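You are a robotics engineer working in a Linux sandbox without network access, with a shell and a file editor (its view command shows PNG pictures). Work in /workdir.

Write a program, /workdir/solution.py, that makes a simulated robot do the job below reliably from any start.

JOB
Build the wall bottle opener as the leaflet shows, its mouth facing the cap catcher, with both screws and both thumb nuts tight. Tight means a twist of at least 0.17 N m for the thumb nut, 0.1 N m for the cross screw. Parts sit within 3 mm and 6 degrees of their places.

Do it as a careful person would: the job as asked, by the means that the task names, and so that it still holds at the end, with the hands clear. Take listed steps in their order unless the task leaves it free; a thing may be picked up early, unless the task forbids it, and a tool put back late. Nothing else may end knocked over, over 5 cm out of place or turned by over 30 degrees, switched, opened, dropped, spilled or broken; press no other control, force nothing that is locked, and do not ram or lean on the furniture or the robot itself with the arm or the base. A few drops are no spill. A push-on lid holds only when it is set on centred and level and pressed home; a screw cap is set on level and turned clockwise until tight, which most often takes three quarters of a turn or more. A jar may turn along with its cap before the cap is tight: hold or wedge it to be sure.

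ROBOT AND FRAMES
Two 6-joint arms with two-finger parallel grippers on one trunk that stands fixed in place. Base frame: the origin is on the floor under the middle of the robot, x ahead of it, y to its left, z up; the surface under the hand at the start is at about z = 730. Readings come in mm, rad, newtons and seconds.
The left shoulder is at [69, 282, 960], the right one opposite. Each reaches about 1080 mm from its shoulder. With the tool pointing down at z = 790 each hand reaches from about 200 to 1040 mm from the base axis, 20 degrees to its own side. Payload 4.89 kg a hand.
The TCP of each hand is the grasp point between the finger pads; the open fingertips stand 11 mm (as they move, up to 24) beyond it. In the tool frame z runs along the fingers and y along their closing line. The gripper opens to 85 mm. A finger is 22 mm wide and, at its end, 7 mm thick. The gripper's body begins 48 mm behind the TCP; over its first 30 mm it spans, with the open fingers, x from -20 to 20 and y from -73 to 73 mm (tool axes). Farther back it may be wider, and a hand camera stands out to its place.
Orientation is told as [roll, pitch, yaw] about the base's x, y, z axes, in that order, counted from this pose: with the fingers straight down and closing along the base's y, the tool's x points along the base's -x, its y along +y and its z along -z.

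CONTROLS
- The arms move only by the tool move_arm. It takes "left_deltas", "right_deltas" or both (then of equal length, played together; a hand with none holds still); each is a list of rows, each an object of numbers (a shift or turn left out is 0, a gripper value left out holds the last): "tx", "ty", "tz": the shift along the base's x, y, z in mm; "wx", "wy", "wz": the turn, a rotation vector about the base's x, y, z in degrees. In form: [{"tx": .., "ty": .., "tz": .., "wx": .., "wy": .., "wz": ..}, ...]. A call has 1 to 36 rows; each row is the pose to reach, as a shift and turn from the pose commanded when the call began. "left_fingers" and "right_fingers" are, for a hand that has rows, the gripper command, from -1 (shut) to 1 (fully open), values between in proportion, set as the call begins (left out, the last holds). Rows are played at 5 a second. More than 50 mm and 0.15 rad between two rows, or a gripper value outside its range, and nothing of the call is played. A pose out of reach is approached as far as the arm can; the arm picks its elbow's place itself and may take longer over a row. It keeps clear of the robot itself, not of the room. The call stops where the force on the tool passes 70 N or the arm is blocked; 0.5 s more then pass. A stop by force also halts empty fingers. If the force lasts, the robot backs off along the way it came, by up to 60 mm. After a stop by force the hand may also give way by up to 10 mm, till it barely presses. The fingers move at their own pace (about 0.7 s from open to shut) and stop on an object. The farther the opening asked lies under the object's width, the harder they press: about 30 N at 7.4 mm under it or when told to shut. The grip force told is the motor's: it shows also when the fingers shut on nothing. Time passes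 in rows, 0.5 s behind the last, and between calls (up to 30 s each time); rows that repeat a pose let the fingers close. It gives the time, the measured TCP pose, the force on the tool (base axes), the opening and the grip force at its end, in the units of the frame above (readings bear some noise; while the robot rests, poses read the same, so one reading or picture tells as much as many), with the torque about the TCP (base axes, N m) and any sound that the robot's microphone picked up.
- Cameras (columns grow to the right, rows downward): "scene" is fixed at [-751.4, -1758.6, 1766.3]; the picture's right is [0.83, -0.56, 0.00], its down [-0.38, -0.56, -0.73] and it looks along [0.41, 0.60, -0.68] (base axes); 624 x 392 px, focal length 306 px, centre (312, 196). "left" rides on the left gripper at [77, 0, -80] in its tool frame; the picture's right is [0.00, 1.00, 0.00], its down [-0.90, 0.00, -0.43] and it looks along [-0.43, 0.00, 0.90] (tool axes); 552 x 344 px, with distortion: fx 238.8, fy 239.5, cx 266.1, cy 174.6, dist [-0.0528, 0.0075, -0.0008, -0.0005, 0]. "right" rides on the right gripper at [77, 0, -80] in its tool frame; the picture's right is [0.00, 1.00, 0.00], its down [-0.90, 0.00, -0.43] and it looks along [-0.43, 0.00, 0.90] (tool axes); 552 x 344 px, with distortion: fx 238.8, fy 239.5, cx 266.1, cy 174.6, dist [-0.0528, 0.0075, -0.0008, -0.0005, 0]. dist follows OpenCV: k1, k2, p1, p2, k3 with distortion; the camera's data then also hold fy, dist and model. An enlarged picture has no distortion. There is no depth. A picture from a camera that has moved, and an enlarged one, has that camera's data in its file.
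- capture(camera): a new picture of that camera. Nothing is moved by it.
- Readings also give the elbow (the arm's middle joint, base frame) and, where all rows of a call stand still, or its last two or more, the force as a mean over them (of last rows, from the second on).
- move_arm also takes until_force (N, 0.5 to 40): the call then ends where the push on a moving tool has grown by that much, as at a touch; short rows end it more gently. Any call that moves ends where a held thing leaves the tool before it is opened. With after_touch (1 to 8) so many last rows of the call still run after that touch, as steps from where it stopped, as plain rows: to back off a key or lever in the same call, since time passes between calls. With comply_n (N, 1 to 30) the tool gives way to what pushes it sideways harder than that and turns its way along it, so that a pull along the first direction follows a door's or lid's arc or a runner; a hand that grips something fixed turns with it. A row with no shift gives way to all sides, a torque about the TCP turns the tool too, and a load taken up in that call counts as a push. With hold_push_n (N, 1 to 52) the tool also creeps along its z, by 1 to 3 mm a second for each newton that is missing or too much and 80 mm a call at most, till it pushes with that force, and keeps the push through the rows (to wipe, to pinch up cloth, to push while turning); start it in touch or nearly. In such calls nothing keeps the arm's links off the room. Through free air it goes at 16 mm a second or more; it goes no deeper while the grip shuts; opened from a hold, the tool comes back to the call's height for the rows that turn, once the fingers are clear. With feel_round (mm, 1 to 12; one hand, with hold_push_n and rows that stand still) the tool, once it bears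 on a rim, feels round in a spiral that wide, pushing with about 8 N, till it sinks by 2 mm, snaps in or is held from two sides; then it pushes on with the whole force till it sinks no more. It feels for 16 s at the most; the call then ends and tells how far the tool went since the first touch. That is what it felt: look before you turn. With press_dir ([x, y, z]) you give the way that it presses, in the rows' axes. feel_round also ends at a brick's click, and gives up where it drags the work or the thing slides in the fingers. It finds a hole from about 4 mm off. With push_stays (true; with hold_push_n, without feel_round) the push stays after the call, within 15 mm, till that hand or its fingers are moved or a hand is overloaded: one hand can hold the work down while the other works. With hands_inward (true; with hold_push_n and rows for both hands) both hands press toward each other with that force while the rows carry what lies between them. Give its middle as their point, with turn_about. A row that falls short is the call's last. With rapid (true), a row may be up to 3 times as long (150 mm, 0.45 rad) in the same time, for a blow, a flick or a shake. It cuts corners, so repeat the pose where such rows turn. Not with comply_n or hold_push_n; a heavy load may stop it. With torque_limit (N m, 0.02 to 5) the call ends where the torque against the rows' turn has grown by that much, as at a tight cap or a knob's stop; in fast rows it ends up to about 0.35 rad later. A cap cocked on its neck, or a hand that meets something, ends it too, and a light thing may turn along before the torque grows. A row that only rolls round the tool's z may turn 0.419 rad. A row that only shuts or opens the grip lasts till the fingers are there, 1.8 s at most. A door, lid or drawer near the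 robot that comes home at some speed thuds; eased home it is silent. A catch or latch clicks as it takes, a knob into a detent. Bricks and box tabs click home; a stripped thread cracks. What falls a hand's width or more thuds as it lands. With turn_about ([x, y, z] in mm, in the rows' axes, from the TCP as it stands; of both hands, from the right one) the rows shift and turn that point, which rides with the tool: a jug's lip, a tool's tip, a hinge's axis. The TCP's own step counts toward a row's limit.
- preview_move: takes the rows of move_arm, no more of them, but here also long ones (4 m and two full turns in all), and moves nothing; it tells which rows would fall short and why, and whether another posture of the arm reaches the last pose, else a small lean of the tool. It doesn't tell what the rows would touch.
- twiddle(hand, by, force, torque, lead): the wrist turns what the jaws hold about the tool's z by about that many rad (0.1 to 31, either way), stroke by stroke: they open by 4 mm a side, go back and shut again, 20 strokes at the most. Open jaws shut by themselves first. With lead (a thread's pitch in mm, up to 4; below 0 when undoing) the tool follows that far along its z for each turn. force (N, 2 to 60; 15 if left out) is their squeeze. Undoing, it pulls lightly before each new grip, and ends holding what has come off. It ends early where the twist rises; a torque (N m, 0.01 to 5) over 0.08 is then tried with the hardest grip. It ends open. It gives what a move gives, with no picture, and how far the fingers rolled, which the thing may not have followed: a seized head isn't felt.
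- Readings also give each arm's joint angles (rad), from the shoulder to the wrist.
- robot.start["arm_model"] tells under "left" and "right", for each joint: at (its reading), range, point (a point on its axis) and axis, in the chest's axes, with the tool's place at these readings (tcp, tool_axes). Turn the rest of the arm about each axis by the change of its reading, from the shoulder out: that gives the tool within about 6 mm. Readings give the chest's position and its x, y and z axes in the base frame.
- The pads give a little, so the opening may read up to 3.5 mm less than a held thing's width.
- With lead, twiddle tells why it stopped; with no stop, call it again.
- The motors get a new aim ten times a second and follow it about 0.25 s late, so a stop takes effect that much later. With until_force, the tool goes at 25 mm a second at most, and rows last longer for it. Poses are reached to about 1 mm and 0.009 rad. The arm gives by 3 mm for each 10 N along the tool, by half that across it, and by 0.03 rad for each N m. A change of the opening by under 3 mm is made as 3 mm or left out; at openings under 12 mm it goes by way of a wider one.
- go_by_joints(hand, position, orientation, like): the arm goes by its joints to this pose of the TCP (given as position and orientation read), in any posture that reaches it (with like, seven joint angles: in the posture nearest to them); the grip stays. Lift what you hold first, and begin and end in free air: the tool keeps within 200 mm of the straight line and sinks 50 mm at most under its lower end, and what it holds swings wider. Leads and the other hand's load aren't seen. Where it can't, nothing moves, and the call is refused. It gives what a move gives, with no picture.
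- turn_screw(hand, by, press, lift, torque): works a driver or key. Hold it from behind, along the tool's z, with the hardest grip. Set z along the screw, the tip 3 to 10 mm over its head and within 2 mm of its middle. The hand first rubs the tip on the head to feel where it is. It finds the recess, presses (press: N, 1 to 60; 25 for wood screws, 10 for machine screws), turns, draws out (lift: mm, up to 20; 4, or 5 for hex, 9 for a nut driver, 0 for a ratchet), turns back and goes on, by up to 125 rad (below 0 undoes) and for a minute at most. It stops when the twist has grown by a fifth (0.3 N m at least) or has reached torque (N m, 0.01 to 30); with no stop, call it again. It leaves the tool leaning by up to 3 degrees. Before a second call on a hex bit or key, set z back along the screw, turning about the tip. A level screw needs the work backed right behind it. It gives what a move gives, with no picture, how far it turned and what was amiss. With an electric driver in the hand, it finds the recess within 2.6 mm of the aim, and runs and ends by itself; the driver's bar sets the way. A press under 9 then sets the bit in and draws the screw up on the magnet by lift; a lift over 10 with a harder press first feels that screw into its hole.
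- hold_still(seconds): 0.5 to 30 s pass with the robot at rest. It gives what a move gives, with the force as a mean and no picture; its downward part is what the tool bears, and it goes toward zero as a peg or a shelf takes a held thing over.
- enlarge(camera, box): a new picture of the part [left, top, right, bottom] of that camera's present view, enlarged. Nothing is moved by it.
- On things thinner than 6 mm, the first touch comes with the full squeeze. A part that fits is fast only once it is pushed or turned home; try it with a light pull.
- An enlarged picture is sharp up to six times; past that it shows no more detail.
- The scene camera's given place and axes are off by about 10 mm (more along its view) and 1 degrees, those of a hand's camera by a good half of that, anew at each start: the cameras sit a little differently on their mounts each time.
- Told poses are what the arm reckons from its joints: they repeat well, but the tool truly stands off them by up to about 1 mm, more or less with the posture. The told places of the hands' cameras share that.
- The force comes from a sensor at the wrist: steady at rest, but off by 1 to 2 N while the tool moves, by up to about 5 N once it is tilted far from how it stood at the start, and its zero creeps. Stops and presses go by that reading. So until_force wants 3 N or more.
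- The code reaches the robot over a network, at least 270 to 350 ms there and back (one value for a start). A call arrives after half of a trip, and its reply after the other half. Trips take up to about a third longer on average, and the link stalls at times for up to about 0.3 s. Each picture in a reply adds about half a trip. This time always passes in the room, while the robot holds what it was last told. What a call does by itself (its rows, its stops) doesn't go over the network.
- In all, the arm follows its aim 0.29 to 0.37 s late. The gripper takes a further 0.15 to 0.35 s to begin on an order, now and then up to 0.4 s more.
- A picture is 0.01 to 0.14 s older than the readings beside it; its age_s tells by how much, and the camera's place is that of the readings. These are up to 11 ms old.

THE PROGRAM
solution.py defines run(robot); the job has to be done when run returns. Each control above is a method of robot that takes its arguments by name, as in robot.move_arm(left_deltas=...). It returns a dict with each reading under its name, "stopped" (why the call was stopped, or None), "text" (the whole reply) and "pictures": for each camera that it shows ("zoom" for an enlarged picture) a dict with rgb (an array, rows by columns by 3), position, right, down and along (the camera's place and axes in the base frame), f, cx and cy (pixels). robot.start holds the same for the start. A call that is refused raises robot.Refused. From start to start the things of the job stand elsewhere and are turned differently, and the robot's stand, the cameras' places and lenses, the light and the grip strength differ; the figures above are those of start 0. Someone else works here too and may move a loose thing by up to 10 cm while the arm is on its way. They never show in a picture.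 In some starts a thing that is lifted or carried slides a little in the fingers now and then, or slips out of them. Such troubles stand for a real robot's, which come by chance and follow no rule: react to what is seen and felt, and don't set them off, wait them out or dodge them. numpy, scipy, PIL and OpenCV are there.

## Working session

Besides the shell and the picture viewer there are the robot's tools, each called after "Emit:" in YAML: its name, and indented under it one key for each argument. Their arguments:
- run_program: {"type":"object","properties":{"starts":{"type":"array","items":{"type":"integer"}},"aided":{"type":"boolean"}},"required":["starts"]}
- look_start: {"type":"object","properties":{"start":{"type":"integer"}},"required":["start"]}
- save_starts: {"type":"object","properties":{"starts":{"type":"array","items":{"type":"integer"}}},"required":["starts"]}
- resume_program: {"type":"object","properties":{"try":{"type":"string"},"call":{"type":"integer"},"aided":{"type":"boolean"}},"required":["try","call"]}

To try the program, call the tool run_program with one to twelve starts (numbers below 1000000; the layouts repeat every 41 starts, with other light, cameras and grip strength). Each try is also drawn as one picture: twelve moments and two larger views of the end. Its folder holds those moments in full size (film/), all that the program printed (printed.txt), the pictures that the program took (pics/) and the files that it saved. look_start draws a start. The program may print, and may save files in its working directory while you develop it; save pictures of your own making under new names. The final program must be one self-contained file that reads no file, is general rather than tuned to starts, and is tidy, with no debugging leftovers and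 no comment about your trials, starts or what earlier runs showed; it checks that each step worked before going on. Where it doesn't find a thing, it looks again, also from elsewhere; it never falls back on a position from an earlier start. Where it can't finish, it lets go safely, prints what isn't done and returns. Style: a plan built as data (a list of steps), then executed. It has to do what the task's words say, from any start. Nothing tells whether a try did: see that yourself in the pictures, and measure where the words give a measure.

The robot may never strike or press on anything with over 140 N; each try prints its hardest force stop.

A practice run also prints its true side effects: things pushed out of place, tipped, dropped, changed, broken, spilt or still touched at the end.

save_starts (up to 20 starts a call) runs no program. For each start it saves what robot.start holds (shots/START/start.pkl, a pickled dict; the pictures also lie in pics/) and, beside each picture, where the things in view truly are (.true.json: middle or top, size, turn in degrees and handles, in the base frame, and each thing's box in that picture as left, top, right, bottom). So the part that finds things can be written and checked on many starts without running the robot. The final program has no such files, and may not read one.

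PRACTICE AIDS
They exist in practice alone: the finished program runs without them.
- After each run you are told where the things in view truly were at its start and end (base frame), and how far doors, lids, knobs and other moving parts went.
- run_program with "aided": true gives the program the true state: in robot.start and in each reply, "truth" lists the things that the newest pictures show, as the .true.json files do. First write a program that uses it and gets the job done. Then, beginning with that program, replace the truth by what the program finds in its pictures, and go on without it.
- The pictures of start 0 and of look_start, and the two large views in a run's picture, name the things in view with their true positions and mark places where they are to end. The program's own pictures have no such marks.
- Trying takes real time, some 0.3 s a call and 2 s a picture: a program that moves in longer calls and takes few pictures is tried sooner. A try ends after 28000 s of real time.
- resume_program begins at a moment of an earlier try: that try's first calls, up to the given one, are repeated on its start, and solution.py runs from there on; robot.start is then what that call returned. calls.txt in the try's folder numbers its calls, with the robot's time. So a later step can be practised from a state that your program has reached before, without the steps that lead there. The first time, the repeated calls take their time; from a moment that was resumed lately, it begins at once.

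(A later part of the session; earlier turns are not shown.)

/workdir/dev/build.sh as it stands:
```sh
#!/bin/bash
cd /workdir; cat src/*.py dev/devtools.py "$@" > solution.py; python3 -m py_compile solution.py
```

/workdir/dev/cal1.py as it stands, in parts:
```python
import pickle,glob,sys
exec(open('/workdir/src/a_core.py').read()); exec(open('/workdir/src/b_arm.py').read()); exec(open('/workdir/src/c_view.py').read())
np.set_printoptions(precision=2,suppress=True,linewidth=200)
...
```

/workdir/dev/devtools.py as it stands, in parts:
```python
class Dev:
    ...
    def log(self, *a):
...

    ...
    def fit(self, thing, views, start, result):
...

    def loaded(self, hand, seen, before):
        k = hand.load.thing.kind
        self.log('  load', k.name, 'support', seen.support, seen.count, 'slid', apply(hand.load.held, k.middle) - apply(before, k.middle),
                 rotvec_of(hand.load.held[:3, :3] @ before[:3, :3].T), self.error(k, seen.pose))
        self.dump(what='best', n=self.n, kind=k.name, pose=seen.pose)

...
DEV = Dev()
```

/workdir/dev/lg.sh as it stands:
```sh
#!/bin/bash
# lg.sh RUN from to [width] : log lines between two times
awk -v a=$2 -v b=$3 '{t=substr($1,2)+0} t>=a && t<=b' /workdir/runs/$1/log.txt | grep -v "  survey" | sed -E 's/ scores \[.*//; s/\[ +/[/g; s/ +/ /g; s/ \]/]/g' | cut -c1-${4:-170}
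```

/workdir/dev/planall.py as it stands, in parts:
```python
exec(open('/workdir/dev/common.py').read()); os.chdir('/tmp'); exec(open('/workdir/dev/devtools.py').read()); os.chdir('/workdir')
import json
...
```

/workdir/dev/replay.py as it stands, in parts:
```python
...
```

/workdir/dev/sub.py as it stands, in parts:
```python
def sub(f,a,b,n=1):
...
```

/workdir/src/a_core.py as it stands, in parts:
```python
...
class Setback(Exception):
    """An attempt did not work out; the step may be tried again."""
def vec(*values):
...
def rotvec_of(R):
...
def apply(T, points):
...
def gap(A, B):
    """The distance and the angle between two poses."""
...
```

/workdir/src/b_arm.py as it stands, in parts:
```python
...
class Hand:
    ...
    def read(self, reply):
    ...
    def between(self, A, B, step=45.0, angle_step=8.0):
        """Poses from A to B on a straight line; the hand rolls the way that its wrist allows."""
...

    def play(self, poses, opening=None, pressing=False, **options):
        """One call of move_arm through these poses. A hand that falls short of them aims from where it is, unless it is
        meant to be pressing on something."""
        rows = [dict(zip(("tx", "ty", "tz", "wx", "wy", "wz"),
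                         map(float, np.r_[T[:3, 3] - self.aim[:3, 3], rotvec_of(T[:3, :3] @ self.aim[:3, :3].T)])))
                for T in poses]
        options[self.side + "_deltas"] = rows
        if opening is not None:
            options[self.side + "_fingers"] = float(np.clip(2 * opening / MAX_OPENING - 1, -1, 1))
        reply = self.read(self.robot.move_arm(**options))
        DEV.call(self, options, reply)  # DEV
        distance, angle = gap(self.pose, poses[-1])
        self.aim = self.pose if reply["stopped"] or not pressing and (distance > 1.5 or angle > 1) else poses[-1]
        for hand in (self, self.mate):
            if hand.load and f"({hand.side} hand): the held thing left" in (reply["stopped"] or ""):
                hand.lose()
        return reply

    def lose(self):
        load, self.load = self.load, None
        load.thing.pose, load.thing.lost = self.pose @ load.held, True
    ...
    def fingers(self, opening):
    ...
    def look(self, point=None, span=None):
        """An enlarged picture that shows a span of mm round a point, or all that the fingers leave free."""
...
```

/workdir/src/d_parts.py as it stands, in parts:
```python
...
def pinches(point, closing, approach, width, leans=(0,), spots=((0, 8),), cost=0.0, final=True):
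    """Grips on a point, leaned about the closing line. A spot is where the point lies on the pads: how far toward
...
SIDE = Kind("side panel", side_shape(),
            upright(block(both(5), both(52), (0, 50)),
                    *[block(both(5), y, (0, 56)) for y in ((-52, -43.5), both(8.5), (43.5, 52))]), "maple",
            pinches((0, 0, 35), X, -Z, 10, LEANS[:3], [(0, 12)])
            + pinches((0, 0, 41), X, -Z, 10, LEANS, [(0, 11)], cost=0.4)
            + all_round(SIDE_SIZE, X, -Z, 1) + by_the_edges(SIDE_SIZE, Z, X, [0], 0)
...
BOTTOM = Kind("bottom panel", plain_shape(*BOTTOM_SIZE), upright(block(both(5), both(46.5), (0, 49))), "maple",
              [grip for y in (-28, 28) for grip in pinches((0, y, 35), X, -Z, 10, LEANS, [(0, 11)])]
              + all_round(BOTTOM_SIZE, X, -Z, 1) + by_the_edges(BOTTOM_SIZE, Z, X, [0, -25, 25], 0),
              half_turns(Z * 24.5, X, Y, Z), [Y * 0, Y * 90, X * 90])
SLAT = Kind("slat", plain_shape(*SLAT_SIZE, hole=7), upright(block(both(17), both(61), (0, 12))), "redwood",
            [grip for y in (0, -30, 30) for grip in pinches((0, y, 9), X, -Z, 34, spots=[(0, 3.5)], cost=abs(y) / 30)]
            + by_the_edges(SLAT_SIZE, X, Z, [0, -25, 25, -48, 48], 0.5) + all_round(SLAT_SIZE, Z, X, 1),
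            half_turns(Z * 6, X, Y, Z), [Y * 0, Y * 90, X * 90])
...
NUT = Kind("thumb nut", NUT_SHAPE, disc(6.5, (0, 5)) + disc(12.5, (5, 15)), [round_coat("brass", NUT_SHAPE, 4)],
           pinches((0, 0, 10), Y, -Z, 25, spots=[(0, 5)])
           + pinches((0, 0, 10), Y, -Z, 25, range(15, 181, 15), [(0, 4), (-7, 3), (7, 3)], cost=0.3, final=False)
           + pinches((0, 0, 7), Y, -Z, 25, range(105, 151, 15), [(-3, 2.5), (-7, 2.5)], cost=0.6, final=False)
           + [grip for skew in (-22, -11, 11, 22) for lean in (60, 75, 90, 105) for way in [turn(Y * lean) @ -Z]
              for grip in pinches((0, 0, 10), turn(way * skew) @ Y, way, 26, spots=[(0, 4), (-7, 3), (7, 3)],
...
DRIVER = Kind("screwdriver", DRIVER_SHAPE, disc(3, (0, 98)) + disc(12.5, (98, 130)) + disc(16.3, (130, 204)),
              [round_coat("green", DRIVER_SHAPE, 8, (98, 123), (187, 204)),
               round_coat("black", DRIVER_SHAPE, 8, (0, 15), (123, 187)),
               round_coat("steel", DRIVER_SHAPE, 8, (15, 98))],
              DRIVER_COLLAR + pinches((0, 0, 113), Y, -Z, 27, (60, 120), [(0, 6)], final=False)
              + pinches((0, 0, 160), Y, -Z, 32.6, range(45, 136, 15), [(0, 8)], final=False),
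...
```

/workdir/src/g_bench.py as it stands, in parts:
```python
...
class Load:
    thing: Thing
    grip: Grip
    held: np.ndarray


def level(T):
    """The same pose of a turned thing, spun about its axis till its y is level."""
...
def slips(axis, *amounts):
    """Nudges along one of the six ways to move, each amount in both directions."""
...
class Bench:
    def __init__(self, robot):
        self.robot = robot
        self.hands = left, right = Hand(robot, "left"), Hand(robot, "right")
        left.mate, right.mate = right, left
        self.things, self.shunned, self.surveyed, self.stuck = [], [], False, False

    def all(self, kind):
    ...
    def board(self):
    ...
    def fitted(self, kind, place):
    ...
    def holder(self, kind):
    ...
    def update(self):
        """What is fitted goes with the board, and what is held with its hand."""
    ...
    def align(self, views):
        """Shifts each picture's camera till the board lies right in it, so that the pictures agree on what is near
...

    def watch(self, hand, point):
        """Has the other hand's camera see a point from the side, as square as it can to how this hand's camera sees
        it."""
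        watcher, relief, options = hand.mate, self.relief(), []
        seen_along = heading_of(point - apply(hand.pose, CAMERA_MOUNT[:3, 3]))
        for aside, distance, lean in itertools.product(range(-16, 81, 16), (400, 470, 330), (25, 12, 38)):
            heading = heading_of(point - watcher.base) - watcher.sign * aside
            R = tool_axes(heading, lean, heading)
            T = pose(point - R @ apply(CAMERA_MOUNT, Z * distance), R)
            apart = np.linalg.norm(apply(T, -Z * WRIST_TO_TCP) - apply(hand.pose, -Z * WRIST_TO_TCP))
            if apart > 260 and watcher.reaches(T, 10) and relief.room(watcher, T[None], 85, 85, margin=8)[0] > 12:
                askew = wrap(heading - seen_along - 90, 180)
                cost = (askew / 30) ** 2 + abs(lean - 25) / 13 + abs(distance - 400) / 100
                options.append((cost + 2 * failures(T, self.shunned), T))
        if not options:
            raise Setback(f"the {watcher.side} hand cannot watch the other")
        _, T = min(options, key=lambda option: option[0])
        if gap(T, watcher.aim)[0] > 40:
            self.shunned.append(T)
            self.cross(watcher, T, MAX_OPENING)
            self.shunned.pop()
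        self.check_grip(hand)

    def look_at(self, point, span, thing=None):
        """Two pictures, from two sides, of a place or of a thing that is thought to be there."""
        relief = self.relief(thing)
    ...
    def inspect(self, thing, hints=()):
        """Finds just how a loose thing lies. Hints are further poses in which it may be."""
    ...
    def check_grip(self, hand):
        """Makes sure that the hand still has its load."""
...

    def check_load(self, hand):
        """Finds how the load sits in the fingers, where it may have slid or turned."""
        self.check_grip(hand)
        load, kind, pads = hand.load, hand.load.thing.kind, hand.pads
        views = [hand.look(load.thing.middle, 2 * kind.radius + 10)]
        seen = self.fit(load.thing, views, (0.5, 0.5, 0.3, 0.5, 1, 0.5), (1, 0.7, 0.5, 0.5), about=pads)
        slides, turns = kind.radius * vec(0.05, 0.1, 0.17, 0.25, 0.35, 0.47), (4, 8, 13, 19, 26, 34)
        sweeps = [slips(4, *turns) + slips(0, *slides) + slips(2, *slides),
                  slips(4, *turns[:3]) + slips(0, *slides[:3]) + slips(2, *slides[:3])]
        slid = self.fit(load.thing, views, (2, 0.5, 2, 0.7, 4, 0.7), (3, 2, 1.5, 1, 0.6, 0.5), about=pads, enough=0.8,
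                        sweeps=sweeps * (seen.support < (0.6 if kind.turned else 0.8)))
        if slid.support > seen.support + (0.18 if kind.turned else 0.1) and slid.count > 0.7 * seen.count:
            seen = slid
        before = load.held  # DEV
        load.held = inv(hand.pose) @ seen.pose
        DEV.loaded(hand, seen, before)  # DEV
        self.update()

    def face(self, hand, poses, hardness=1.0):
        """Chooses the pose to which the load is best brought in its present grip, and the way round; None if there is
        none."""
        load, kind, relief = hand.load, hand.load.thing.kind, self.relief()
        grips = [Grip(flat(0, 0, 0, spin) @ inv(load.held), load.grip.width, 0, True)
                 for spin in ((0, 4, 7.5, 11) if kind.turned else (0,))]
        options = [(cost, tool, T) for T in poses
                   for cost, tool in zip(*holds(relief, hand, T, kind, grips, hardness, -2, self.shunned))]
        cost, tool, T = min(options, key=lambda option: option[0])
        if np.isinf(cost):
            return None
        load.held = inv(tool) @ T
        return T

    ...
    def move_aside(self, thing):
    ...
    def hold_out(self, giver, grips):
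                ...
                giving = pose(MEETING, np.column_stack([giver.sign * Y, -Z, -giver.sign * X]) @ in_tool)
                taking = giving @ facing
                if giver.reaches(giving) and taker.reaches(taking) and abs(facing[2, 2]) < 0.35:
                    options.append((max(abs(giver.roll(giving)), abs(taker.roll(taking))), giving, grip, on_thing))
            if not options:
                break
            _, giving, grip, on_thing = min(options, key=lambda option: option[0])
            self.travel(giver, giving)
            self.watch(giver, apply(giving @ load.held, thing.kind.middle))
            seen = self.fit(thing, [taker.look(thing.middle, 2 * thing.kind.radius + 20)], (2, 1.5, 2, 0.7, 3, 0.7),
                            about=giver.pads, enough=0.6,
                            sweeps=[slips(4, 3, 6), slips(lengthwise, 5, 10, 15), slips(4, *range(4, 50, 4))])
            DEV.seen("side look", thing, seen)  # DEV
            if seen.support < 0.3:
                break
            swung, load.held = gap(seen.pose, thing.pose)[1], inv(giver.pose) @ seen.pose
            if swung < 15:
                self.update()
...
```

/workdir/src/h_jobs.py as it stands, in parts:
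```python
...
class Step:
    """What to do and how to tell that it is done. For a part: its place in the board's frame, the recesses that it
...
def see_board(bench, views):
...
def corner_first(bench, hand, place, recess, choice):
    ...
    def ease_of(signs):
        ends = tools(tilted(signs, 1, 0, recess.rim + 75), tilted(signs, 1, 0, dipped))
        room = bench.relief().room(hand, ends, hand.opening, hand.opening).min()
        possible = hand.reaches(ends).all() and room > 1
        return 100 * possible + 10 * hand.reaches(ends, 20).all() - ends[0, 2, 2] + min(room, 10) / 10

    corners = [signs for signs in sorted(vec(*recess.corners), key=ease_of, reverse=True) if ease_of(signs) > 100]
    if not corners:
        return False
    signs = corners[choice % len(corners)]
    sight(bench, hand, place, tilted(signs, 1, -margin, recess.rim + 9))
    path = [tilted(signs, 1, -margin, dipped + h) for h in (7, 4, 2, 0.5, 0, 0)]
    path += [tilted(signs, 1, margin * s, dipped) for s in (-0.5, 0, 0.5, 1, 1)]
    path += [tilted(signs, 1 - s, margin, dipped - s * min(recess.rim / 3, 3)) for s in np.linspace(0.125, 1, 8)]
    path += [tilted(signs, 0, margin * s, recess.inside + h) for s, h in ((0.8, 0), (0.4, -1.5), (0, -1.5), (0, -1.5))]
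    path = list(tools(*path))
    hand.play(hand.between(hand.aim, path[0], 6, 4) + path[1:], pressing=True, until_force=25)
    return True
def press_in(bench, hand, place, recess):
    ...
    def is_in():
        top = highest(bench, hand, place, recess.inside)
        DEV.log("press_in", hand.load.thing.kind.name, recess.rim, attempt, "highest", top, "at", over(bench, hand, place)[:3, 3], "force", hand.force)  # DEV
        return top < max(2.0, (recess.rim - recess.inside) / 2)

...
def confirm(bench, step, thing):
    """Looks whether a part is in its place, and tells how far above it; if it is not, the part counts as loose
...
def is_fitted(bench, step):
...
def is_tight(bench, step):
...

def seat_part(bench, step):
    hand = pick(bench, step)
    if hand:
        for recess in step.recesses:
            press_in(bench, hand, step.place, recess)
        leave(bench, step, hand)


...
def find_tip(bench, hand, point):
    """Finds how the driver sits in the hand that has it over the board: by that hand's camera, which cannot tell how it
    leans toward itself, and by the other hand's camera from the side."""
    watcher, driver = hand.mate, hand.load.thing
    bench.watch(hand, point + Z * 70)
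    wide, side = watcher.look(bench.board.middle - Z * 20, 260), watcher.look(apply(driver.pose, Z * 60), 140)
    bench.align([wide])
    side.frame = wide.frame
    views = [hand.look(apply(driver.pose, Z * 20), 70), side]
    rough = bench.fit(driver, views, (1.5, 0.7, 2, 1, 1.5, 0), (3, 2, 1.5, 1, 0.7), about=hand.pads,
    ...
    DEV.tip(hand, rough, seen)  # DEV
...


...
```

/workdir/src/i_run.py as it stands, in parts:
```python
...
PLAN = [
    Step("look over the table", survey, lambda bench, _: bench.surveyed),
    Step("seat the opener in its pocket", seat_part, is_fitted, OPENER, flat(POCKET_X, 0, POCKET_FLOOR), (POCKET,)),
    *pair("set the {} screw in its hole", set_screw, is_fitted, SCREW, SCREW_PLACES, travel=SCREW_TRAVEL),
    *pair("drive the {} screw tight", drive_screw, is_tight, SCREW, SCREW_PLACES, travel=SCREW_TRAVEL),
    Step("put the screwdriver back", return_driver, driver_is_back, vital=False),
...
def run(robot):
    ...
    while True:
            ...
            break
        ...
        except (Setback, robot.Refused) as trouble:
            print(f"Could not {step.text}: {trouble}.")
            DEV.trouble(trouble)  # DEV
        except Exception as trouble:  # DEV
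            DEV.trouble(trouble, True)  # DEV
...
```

View /workdir/pics/a.png

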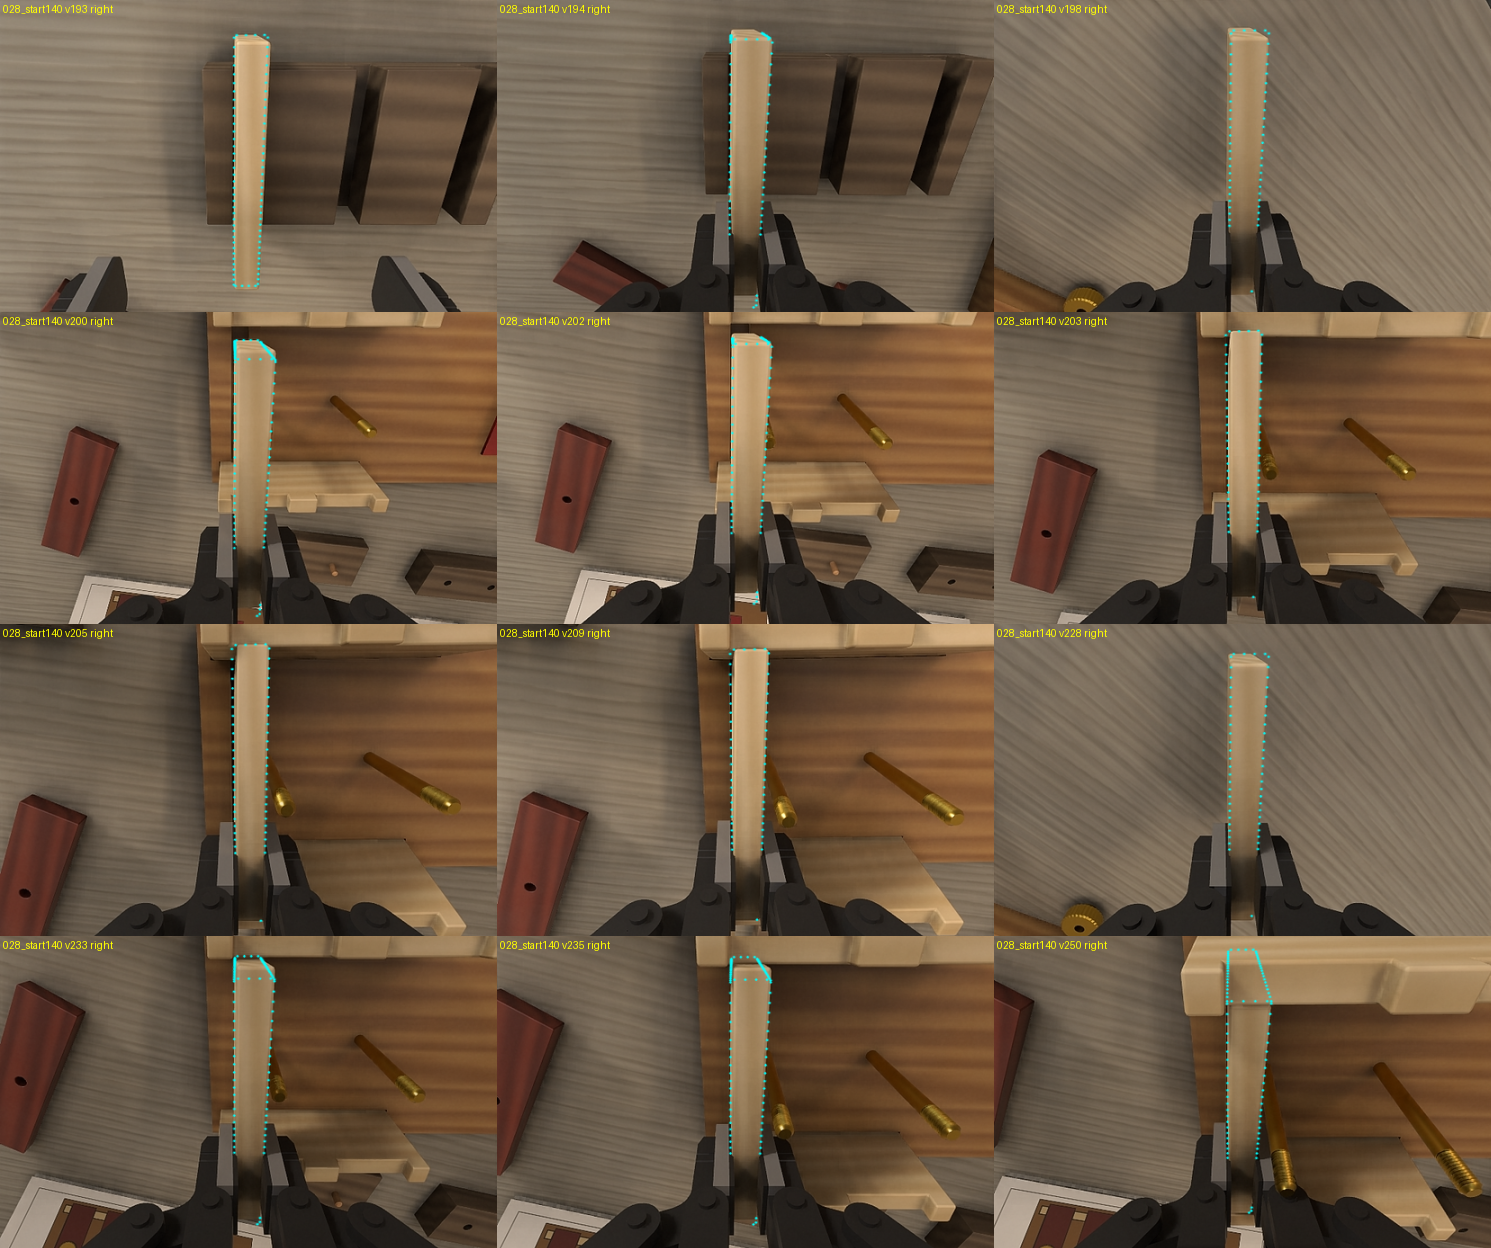

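```bash
cd /workdir; cat dev/tload.py; cat > /tmp/st2.py <<'EOF'
import re,glob,numpy as np
def nums(s): return [float(x) for x in re.findall(r'-?\d+\.?\d*(?:e-?\d+)?',s)]
for f in sorted(glob.glob('runs/02[5-8]_*/log.txt')):
    prev=''
    for l in open(f).read().split('\n'):
        if re.search(r' load (side|bottom) panel',l):
            n=nums(l.split('support')[1])
            slid=n[2:5]; rot=n[5:8]; err=n[8:11] if 'err' in l else None
            if np.linalg.norm(slid)>2 or abs(rot[1])>3 or (err and np.linalg.norm(err)>3.5):
                print(f[5:17],l.split(']')[0][1:],l.split()[3],'sup',n[0],int(n[1]),'slid',np.round(slid,1),'rot',round(rot[1],1),'err',err)
EOF
python3 /tmp/st2.py | sed -E 's/\[ +/[/g; s/ +/ /g'
```

```text
exec(open('/workdir/dev/replay.py').read())
def clean(T): return pose(T[:3,3],Rotation.from_matrix(T[:3,:3]).as_matrix())
def cases(names):
    for name in names:
        r=Run(name)
        for n,m,nxt,l in lines(name,r'load (.*) support (\S+) (\d+)'):
            kind=KINDS[m[2]]; ts=[t for t in r.meta[n]['truth'] or [] if DEV.NAMES.get(t['name']) is kind]
            start=clean([x for x in r.get('fit',n) if x['kind']==kind.name][0]['start']); old=r.get('best',n)[0]['pose']
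            if not ts or kind is DRIVER: continue
            t=min(ts,key=lambda t:np.linalg.norm(apply(start,kind.middle)-t['centre']))
            if np.linalg.norm(apply(start,kind.middle)-t['centre'])>35: continue
            yield name,r,n,kind,start,old,t,float(m[3])
def error(kind,T,t):
    tilt=angle_between(T[:3,2],Z); d=abs(tilt-t['tilt']); d=min(d,abs(180-tilt-t['tilt'])) if kind in (BOTTOM,SLAT) else 0 if kind is DRIVER else d
    return np.linalg.norm(apply(T,kind.middle)-t['centre']),d
def prepare(r,n,kind,start):
    b=bench_at(r,n); v=r.view(n); hand=next(h for h in b.hands if h.side==v.hand.side); hand.pose=v.tool; hand.opening=v.hand.opening; v.hand=hand if False else v.hand
    st=b.state; th=b.things[st['index']] if 'index' in st and b.things[st['index']].kind is kind else next((t for t in b.all(kind) if t.place is None),b.all(kind)[0])
    th.place=None; th.lost=False
    hand.load=Load(th,Grip(pose(),hand.opening+.3,0,True),inv(hand.pose)@start); v.hand=hand; hand.look=lambda *a:v
    return b,hand
if args and args[0]=='run':
    out={}
    for name,r,n,kind,start,old,t,sup in cases(runs_of(args[1:])):
        b,hand=prepare(r,n,kind,start); res={}; DEV.loaded=lambda hand,seen,before:res.update(s=seen); t0=time.time()
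        try: b.check_load(hand); ok=''
        except Setback: ok='SB'
        eo,en=error(kind,old,t),error(kind,res['s'].pose,t); out.setdefault(kind.name,[]).append((sup,res['s'].support,*eo,*en,time.time()-t0))
        bad=lambda e:e[0]>(5 if kind is DRIVER else 2.9) or e[1]>5
        if bad(en) or ok or (bad(eo) and 0): print(kind.name,name[:3],name[9:],n,'old',sup,np.round(eo,1),'new',round(res['s'].support,2),res['s'].count,np.round(en,1),ok,flush=True)
    for k,v in out.items():
        v=np.array(v); print(k,len(v),'sup',np.percentile(v[:,1],[2,10,50]),'old bad',((v[:,2]>2.9)|(v[:,3]>5)).sum(),'new bad',((v[:,4]>2.9)|(v[:,5]>5)).sum(),'t',v[:,6].mean().round(2))
025_start105 1141s v139 bottom sup 1.0 58 slid [-0.2 -0.5 -3.9] rot -0.2 err [-0.7, -0.7, -0.2]
025_start55/ 1222s v138 bottom sup 0.85 80 slid [1.6 -0.1 -3.6] rot 3.7 err [0.3, -0.8, -0.6]
025_start55/ 1230s v139 bottom sup 0.93 96 slid [-0.8 -0. -2.1] rot 5.0 err [0.6, 0.1, 0.0]
025_start66/ 1373s v157 bottom sup 0.96 56 slid [1.1 -0.2 -2.4] rot 2.7 err [-0.9, -0.3, 1.9]
025_start66/ 1379s v159 bottom sup 0.84 56 slid [-0.9 -0.1 3.8] rot -4.3 err [-0.3, 0.8, 0.6]
025_start83/ 1096s v120 side sup 0.78 128 slid [-0.2 0. 8.3] rot -1.1 err [0.3, 1.2, -1.3]
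025_start83/ 1178s v131 side sup 0.86 138 slid [-1.1 0. 24.7] rot -0.5 err [-0.5, -0.5, 0.6]
025_start84/ 1024s v115 side sup 0.79 126 slid [0.4 0. 7.1] rot 0.3 err [-0.9, -0.0, -0.0]
025_start94/ 958s v119 bottom sup 0.86 56 slid [-0.6 0.1 2. ] rot -2.0 err [-0.9, 1.4, -1.7]
025_start94/ 967s v122 bottom sup 0.89 56 slid [0.9 -0. -3.1] rot 4.6 err [-0.8, 0.5, -0.9]
025_start94/ 976s v123 bottom sup 0.94 90 slid [0. -0. -2.] rot 3.3 err [-0.7, -0.4, -0.8]
026_start106 1020s v122 bottom sup 0.98 53 slid [0.6 0. -2. ] rot 4.2 err [1.0, 0.1, -1.0]
026_start109 1120s v125 side sup 0.81 127 slid [-0.4 0.4 11.2] rot 0.4 err [0.3, 0.3, 0.1]
026_start85/ 935s v107 side sup 0.83 94 slid [-2. -0.6 2.8] rot -0.9 err [-0.5, 1.8, -2.0]
026_start85/ 1004s v118 side sup 0.82 102 slid [0.6 0.3 -2. ] rot -0.2 err [-0.7, 0.3, 0.5]
026_start92/ 1078s v130 bottom sup 0.81 42 slid [0. 0. -0.] rot -0.1 err [-1.3, 0.8, -5.9]
026_start92/ 1081s v132 bottom sup 0.88 18 slid [0.9 0. -10.3] rot -20.0 err [-2.2, 0.4, -3.6]
026_start92/ 1149s v141 bottom sup 0.93 91 slid [0.4 -0. -2.8] rot 5.3 err [-1.7, 0.8, -0.9]
026_start92/ 1158s v142 bottom sup 0.91 91 slid [0. 0. -1.5] rot 3.1 err [-1.8, 0.6, -2.0]
026_start97/ 1384s v162 bottom sup 0.88 59 slid [-0.9 0.2 4.1] rot -5.7 err [-0.2, 1.1, -1.6]
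026_start97/ 1392s v164 bottom sup 0.92 60 slid [1.5 -0.1 0.5] rot 1.9 err [0.8, 0.8, 3.9]
026_start97/ 1395s v166 bottom sup 0.9 62 slid [-2.1 -0. 4.4] rot -9.4 err [0.9, -0.4, -1.7]
027_start102 1086s v129 bottom sup 0.79 10 slid [-3.2 0. 0.5] rot 0.8 err [3.7, -0.1, -1.0]
027_start111 1125s v147 bottom sup 0.98 55 slid [-1.1 -0. 4.3] rot -5.8 err [0.1, 1.7, -2.1]
027_start111 1135s v150 bottom sup 0.95 55 slid [1.9 0. -3.6] rot 4.5 err [-0.5, -0.5, -0.8]
027_start111 1144s v151 bottom sup 0.91 57 slid [2.4 0. -3.4] rot 2.5 err [-0.6, -2.9, 0.4]
027_start113 1307s v153 bottom sup 0.61 11 slid [0.2 -0.1 -9.6] rot -7.3 err [-0.2, -0.3, 9.2]
027_start113 1349s v158 bottom sup 0.85 54 slid [0.2 0.1 -0. ] rot -0.1 err [1.5, 0.4, 9.7]
027_start113 1353s v160 bottom sup 0.74 26 slid [-0. 0. 0.] rot 0.1 err [1.4, -0.4, 8.4]
027_start113 1360s v161 bottom sup 0.7 12 slid [-5. 0.1 -0.2] rot -0.4 err [5.4, -0.2, -1.2]
027_start115 1068s v126 bottom sup 0.91 55 slid [0.8 0. -2.2] rot 2.6 err [-0.1, 0.1, -1.3]
027_start115 1077s v127 bottom sup 0.93 55 slid [1.9 -0. -2.6] rot 1.6 err [-0.2, -1.8, -0.9]
027_start115 1080s v129 bottom sup 0.93 81 slid [-3.4 0. -10.3] rot 21.0 err [-0.5, 0.7, 0.1]
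027_start115 1121s v133 bottom sup 1.0 56 slid [-1.1 0. 2.4] rot -1.3 err [0.5, 0.5, -2.0]
027_start115 1137s v138 bottom sup 0.89 55 slid [1.3 0. -2.6] rot 2.4 err [-0.0, -0.9, -1.5]
027_start115 1146s v139 bottom sup 0.86 87 slid [-0.6 -0.2 -2.1] rot 4.9 err [0.2, 0.6, -0.8]
027_start119 1161s v136 side sup 0.69 129 slid [0.2 -0.1 17.5] rot 0.9 err [0.8, -1.0, 0.5]
027_start119 1228s v145 side sup 0.83 119 slid [1.7 -0.2 -6.8] rot 0.0 err [0.9, -1.2, -0.9]
027_start119 1244s v150 side sup 0.84 117 slid [0.2 -0. -2.4] rot 1.9 err [1.1, -0.9, 1.2]
027_start122 1115s v128 side sup 0.58 122 slid [1. -0.3 -0.2] rot -5.8 err [0.0, -0.3, 18.9]
027_start99/ 1806s v197 bottom sup 0.82 53 slid [-22.4 -0.2 17.5] rot -41.6 err [12.0, 1.0, 17.4]
028_start131 918s v104 side sup 0.85 109 slid [-0.4 0. -1. ] rot -3.6 err None
028_start132 954s v112 side sup 0.87 136 slid [0.2 0. 6.8] rot 0.3 err None
028_start134 880s v106 side sup 0.76 121 slid [0.7 -1.1 -7.8] rot -0.0 err None
028_start134 885s v108 side sup 0.84 122 slid [-0.6 0.8 6.2] rot -0.6 err None
028_start134 943s v117 bottom sup 0.82 58 slid [-0.3 -0.6 -4.7] rot 0.4 err None
028_start134 950s v119 bottom sup 0.82 57 slid [-1.4 0.5 3. ] rot -3.5 err None
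028_start134 952s v121 bottom sup 0.86 56 slid [1. 0.1 2. ] rot 2.6 err None
028_start137 1146s v134 bottom sup 0.91 92 slid [-0. 0. -5.3] rot 10.9 err None
028_start140 1567s v194 bottom sup 0.84 70 slid [-1.6 -0.4 -5.4] rot 0.2 err None
028_start140 1626s v200 bottom sup 0.74 98 slid [-2.1 -0.4 -4.6] rot 2.7 err None
028_start140 1636s v203 bottom sup 0.82 57 slid [0.5 -0. 4.6] rot -6.4 err None
028_start140 1656s v207 bottom sup 0.84 55 slid [0.6 -0. -2.5] rot 2.7 err None
028_start140 1758s v218 bottom sup 0.84 59 slid [5.3 -0.1 -2.4] rot 3.0 err None
028_start140 1865s v230 bottom sup 0.74 95 slid [-3.1 -0.1 -3.4] rot 3.6 err None
028_start140 1892s v236 bottom sup 0.96 56 slid [2.4 0.1 -0.5] rot 1.0 err None
```

```bash
cd /workdir; t=$(grep "STEP stand the first" runs/028_start138/log.txt | head -1 | sed -E 's/\[([0-9]+)s.*/\1/'); dev/lg.sh 028_start138 $t $((t+170)) 135 | grep -v "last look\|weight" | head -48
```

```text
[931s v106] recognised screwdriver left support 0.65 fill 0.65 at [751. 384. 744.] 
[931s v106] STEP stand the first side panel in its groove cpu 59
[946s v108] recognised side panel right support 0.87 fill 0.72 at [702. -219. 766.] 
[946s v108] leg side panel right grip 0 last lean 0
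[958s v109] grasp side panel right opening 9.9 of 10 force [0.65 -0.36 1.]
[962s v110] load side panel support 0.72 124 slid [-0.29 0.09 0.03] [0.08 -0.58 0.3] 
[966s v111] board backboard support 0.79 341 moved [0.6 1.57 -0.27] 
[966s v112] load side panel support 0.71 120 slid [-0.26 -0.1 0.03] [0.17 -0.34 0.02] 
[971s v113] board backboard support 0.76 273 moved [-0.97 -1.57 0.98] 
[971s v114] load side panel support 0.75 120 slid [-0.14 -0.05 0.02] [0.1 -0.17 0.04] 
[978s v114] press_in side panel 6.0 0 highest 5.7 at [-0.7 -0.08 4.99] force [-3. -2.8 12.5]
[986s v114] press_in side panel 6.0 0 highest 5.78 at [-1. 0.38 5.09] force [1.5 -0.1 2.2]
[988s v115] board backboard support 0.93 253 moved [1.42 1.71 -1.15] 
[988s v116] load side panel support 0.75 120 slid [-0.06 -0.03 0.04] [0.01 -0.16 0.09] 
[992s v116] press_in side panel 6.0 1 highest 5.38 at [0.07 -0.05 5.19] force [0.8 -0.2 2.1]
[1000s v116] press_in side panel 6.0 1 highest 5.27 at [-0.06 0.35 5.09] force [0.6 0.4 2.8]
[1004s v117] board backboard support 0.77 275 moved [-1.34 -1.62 1.04] 
[1004s v118] load side panel support 0.76 121 slid [0.05 -0.03 0.02] [0.01 0.08 0.01] 
[1011s v118] press_in side panel 6.0 2 highest 5.53 at [-1.74 -2.33 4.84] force [3.3 -2.7 11.6]
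[1019s v118] press_in side panel 6.0 2 highest 5.49 at [-2.69 -2.45 4.74] force [1.5 0. 1.9]
[1022s v119] board backboard support 0.95 252 moved [1.77 1.38 -0.99] 
[1022s v120] load side panel support 0.76 121 slid [-0.07 0. 0.02] [-0.01 -0.19 0.02] 
[1026s v120] press_in side panel 6.0 3 highest 5.03 at [-0.01 0.05 4.8] force [1.3 0. 1.]
[1034s v120] press_in side panel 6.0 3 highest 5.04 at [-0.29 0.31 4.7] force [0.2 0.9 2.4]
[1038s v121] board backboard support 0.78 281 moved [-1.15 -1.47 1.19] 
[1038s v122] load side panel support 0.74 120 slid [0.02 0.04 -0.03] [0.07 0.15 -0.07] 
[1044s v122] press_in side panel 6.0 4 highest 5.32 at [0.04 -0.51 4.55] force [-3.2 -3. 12.3]
[1053s v123] load side panel support 0.81 109 slid [0.04 -0.04 -0.03] [-0.01 -0.06 0.08] 
[1053s v123] press_in side panel 6.0 4 highest 1.82 at [0.24 -0.65 0.78] force [-0.1 -0.5 0.8]
[1067s v125] board backboard support 0.9 809 moved [-0.66 1.54 -0.06] 
[1067s v125] confirm side panel support 0.81 380 off [0.67 0.51 -0.71] [-0.32 -0.24 0.25] 
[1067s v125] STEP stand the second side panel in its groove cpu 68
[1078s v127] recognised side panel right support 0.84 fill 0.72 at [720. -264. 766.] 
[1078s v127] leg side panel right grip 0 last lean 0
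[1087s v128] grasp side panel right opening 9.9 of 10 force [1.07 -0.04 1.55]
[1091s v129] load side panel support 0.75 124 slid [-0.2 0.15 -0.01] [0.14 -0.66 0.33] 
[1096s v130] board backboard support 0.85 473 moved [-0.09 -0.16 -0.53] 
[1096s v131] load side panel support 0.67 121 slid [-0.53 -0.19 0.06] [0.22 -0.39 -0.02] 
[1101s v132] board backboard support 0.8 395 moved [-0.18 0.11 0.17] 
[1101s v133] load side panel support 0.73 122 slid [0.35 -0.02 0.06] [-0.15 0.31 0.17] 
```

```bash
cd /workdir; cat > /tmp/st3.py <<'EOF'
import re,glob,numpy as np
def nums(s): return [float(x) for x in re.findall(r'-?\d+\.?\d*(?:e-?\d+)?',s)]
for k in ('side','bottom'):
    v=np.array([nums(l.split('support')[1])[:8] for f in glob.glob('runs/02[5-8]_*/log.txt') for l in open(f) if f' load {k} panel' in l])
    print(k,len(v),'support',np.percentile(v[:,0],[1,2,5,10,25,50]),'count',np.percentile(v[:,1],[1,2,5,10,50]),'slid',np.percentile(np.linalg.norm(v[:,2:5],axis=1),[50,75,90,95]).round(1),'rot',np.percentile(np.linalg.norm(v[:,5:8],axis=1),[50,75,90,95]).round(1))
EOF
python3 /tmp/st3.py; cat dev/replay.py | head -60; ls dev; head -5 runs/028_start132/calls.txt
```

```text
side 397 support [0.63   0.6492 0.69   0.72   0.76   0.8   ] count [100. 100. 102. 107. 117.] slid [0.2 0.3 0.7 1.3] rot [0.3 0.4 0.7 1. ]
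bottom 342 support [0.73 0.74 0.8  0.84 0.89 0.95] count [14.05 19.82 50.   55.   56.  ] slid [0.2 0.4 2.1 4. ] rot [0.2 0.5 1.9 3.7]
"""Helpers to rebuild the bench at a moment of a try."""
__name__='x'
import sys
args=sys.argv[1:]; sys.argv=['x']
exec(open('/workdir/dev/planall.py').read())
import re
rb=Rb(); rb.start=pickle.load(open('/workdir/shots/0/start.pkl','rb'))
DEV.log=lambda *a:None; DEV.dump=lambda **k:None
def runs_of(args): return [os.path.basename(d) for d in sorted(sum((glob.glob('/workdir/runs/'+a) for a in args),[]))]
def true_board(r,n):
    for k in (n,n-1,n+1,n-2):
        t=[t for t in (r.meta.get(k,{}).get('truth') or []) if t['name']=='oak backboard']
        if t: return flat(*t[0]['centre'][:2],TABLE,t[0]['yaw']),t[0]['tilt']
    return None,None
def bench_at(r,n):
    things,st=r.things(n); b=Bench(rb); b.things=things; b.state=st
    T,_=true_board(r,n)
    if T is not None: b.board.pose=T
    b.update(); DEV.latest=r.meta[n]['truth'] or []
    return b
def lines(name,pattern):
    L=open(f'/workdir/runs/{name}/log.txt').read().split('\n')
    for i,l in enumerate(L):
        m=re.match(r'\[\d+s v(\d+)\]\s+'+pattern,l)
        if m: yield int(m[1]),m,L[i+1],l
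base.py
brief.sh
build.sh
cal1.py
cal2.py
cal3.py
cal8.pkl
cl.py
col.pkl
col1.py
col2.py
collect1.py
collect2.py
common.py
devtools.py
dims.py
exp1.py
exp2.py
exp3.py
exp4.py
exp5.py
exp6.py
kin.py
lens9.pkl
lg.sh
lib0.py
mont.py
mos.py
names.py
ov.py
planall.py
prep9.py
rall.py
recog.py
replay.py
stats.py
sub.py
t122.py
t99.py
tbeside.py
tboard.py
tcal.py
tconfirm.py
tfind.py
tile.py
tload.py
tneigh.py
tneigh2.py
tpass.py
truth9.pkl
tsurvey.py
x_driver.py
1 3.1 s move_arm
2 5.9 s move_arm
3 6.3 s enlarge
4 8.5 s move_arm
5 8.9 s enlarge
```

```bash
cd /workdir; cat > /tmp/e1.py <<'EOF'
exec(open('/workdir/dev/sub.py').read())
# fingers that close on something else at a touch
sub('b','''        meant to be pressing on something."""''','''        meant to be pressing on something."""''') if 0 else None
s=open('/workdir/src/b_arm.py').read(); i=s.index('    def play('); print(s[i:i+420])
between('b','    def play(','        rows = [dict','''    def play(self, poses, opening=None, pressing=False, **options):
        """One call of move_arm through these poses. A hand that falls short of them aims from where it is, unless it is
        meant to be pressing on something. Fingers that close further at a touch have lost their load, and are opened
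        before they lift what they have caught instead."""
        before, touching = self.opening, opening is None and (pressing or "until_force" in options)
''')
sub('b','''                hand.lose()
        return reply
''','''                hand.lose()
        if self.load and touching and self.opening < before - 4:
            self.lose()
        return reply
''')
sub('d','pinches((0, y, 9), X, -Z, 34, spots=[(0, 3.5)], cost=abs(y) / 30)','pinches((0, y, 8), X, -Z, 34, spots=[(0, 4.5)], cost=abs(y) / 30)')
sub('h','return top < max(2.0, (recess.rim - recess.inside) / 2)','return top < max(2.6, (recess.rim - recess.inside) / 2)')
# second opinion on panels
sub('g','''    held: np.ndarray

''','''    held: np.ndarray
    doubtful: bool = False

''')
between('g','    def watch(','        watcher, relief, options','''    def watch(self, hand, point):
        """Has the other hand's camera see a point from the side, as square as it can to how this hand's camera sees it.
        Tells whether it can."""
''')
sub('g','''            raise Setback(f"the {watcher.side} hand cannot watch the other")
''','''            return False
''')
sub('g','''        self.check_grip(hand)

    def look_at''','''        self.check_grip(hand)
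        return True

    def look_at''')
sub('g','''            self.watch(giver, apply(giving @ load.held, thing.kind.middle))
''','''            if not self.watch(giver, apply(giving @ load.held, thing.kind.middle)):
                break
''')
sub('h','''    bench.watch(hand, point + Z * 70)
''','''    if not bench.watch(hand, point + Z * 70):
        raise Setback(f"the {watcher.side} hand cannot watch the screwdriver")
''')
between('g','    def check_load(','    def face(','''    def fit_load(self, hand, views):
        """The load's pose: close to where it was, unless it fits clearly better slid or turned between the pads."""
        thing, kind, pads = hand.load.thing, hand.load.thing.kind, hand.pads
        seen = self.fit(thing, views, (0.5, 0.5, 0.3, 0.5, 1, 0.5), (1, 0.7, 0.5, 0.5), about=pads)
        slides, turns = kind.radius * vec(0.05, 0.1, 0.17, 0.25, 0.35, 0.47), (4, 8, 13, 19, 26, 34)
        sweeps = [slips(4, *turns) + slips(0, *slides) + slips(2, *slides),
                  slips(4, *turns[:3]) + slips(0, *slides[:3]) + slips(2, *slides[:3])]
        slid = self.fit(thing, views, (2, 0.5, 2, 0.7, 4, 0.7), (3, 2, 1.5, 1, 0.6, 0.5), about=pads, enough=0.8,
                        sweeps=sweeps * (seen.support < (0.6 if kind.turned else 0.8)))
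        better = slid.support > seen.support + (0.18 if kind.turned else 0.1) and slid.count > 0.7 * seen.count
        return slid if better else seen

    def check_load(self, hand):
        """Finds how the load sits in the fingers. A panel shows its own hand little more than an edge, so once it seems
        to have moved the other hand looks at it too."""
        self.check_grip(hand)
        load, thing = hand.load, hand.load.thing
        view = hand.look(thing.middle, 2 * thing.kind.radius + 10)
        seen = self.fit_load(hand, [view])
        if thing.kind in (SIDE, BOTTOM):
            load.doubtful |= seen.support < 0.65 or seen.count < 30 or max(gap(seen.pose, thing.pose)) > 2.5
        if load.doubtful and self.watch(hand, thing.middle):
            DEV.loaded(hand, seen, load.held, "alone")  # DEV
            side = hand.mate.look(thing.middle, 240)
            self.align([side])
            seen = self.fit_load(hand, [view, side])
        DEV.loaded(hand, seen, load.held)  # DEV
        load.held = inv(hand.pose) @ seen.pose
        self.update()

''')
sub('/workdir/dev/devtools.py','''    def loaded(self, hand, seen, before):
        k = hand.load.thing.kind
        self.log('  load', k.name, 'support', seen.support, seen.count, 'slid', apply(hand.load.held, k.middle) - apply(before, k.middle),
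                 rotvec_of(hand.load.held[:3, :3] @ before[:3, :3].T),''','''    def loaded(self, hand, seen, before, tag='load'):
        k, held = hand.load.thing.kind, inv(hand.pose) @ seen.pose
        self.log('  ' + tag, k.name, 'support', seen.support, seen.count, 'slid', apply(held, k.middle) - apply(before, k.middle),
                 rotvec_of(held[:3, :3] @ before[:3, :3].T),''')
# taking stock after a setback
sub('g','self.things, self.shunned, self.surveyed, self.stuck = [], [], False, False','''self.things, self.shunned = [], []
        self.surveyed, self.upset, self.stuck = False, False, False''')
sub('h','''def seat_part(bench, step):
''','''def take_stock(bench, _):
    """Looks at the board after a setback and, if it has been knocked aside, at the parts that nothing holds on it yet."""
    if not see_board(bench, bench.look_at(bench.board.middle, 340)):
        bench.inspect(bench.board)
        for step in (step for step in PLAN[::-1] if step.kind and is_fitted(bench, step)):
            if step.kind is NUT or is_tight(bench, step):
                break
            with suppress(Setback):
                confirm(bench, step, bench.fitted(step.kind, step.place))
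    bench.upset = False


def seat_part(bench, step):
    """Slats that are in the way are taken off first."""
    for slat in bench.all(SLAT):
        if slat.place is not None:
            slat.place = None
            bench.move_aside(slat)
''')
sub('i','''    Step("seat the opener''','''    Step("look for harm after a setback", take_stock, lambda bench, _: not bench.upset or bench.holder(DRIVER),
         vital=False),
    Step("seat the opener''')
sub('i','''            print(f"Could not {step.text}: {trouble}.")
''','''            print(f"Could not {step.text}: {trouble}.")
            bench.upset = True
''')
EOF
python3 /tmp/e1.py; dev/build.sh; python3 dev/names.py | grep -v "unused local"; for f in src/*.py; do awk 'length>120 && !/# DEV$/ {print FILENAME":"NR": "$0}' $f; done
```

```text
    def play(self, poses, opening=None, pressing=False, **options):
        """One call of move_arm through these poses. A hand that falls short of them aims from where it is, unless it is
        meant to be pressing on something."""
        rows = [dict(zip(("tx", "ty", "tz", "wx", "wy", "wz"),
                         map(float, np.r_[T[:3, 3] - self.aim[:3, 3], rotvec_of(T[:3, :3] @ self.aim[:3, :3].T)])))
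      
unused globals ['SIDE_X', 'run']
unused methods []
unread attrs ['calls']
unknown attrs ['NAMES']
long lines 22
src/h_jobs.py:296:     """Looks at the board after a setback and, if it has been knocked aside, at the parts that nothing holds on it yet."""
```

```bash
cd /workdir; cat > /tmp/e2.py <<'EOF'
exec(open('/workdir/dev/sub.py').read())
sub('b','''            self.lose()
        return reply

    def lose(self):
        load, self.load = self.load, None
        load.thing.pose, load.thing.lost = self.pose @ load.held, True
''','''            self.lose(falls=False)
        return reply

    def lose(self, falls=True):
        load, self.load = self.load, None
        load.thing.pose, load.thing.lost = self.pose @ load.held, falls
''')
sub('h','''    """Looks at the board after a setback and, if it has been knocked aside, at the parts that nothing holds on it yet."""
    if not see_board(bench, bench.look_at(bench.board.middle, 340)):
''','''    """Looks at the board and, if it has been knocked aside, at each part that nothing holds on it yet."""
    views = bench.look_at(bench.board.middle, 340)
    if not (views and see_board(bench, views)):
''')
EOF
python3 /tmp/e2.py; dev/build.sh; grep -n SIDE_X src/*.py
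```

```text
src/d_parts.py:8:POCKET_X, SCREW_Y, SIDE_X, SIDE_Y, BOTTOM_X, STUDS_X = -75.0, 31.0, 92.0, 52.0, 130.0, (66.0, 118.0)
src/i_run.py:29:          [flat(SIDE_X, y, GROOVE_FLOOR, 90) for y in both(SIDE_Y)], (SIDE_GROOVE,)),
```

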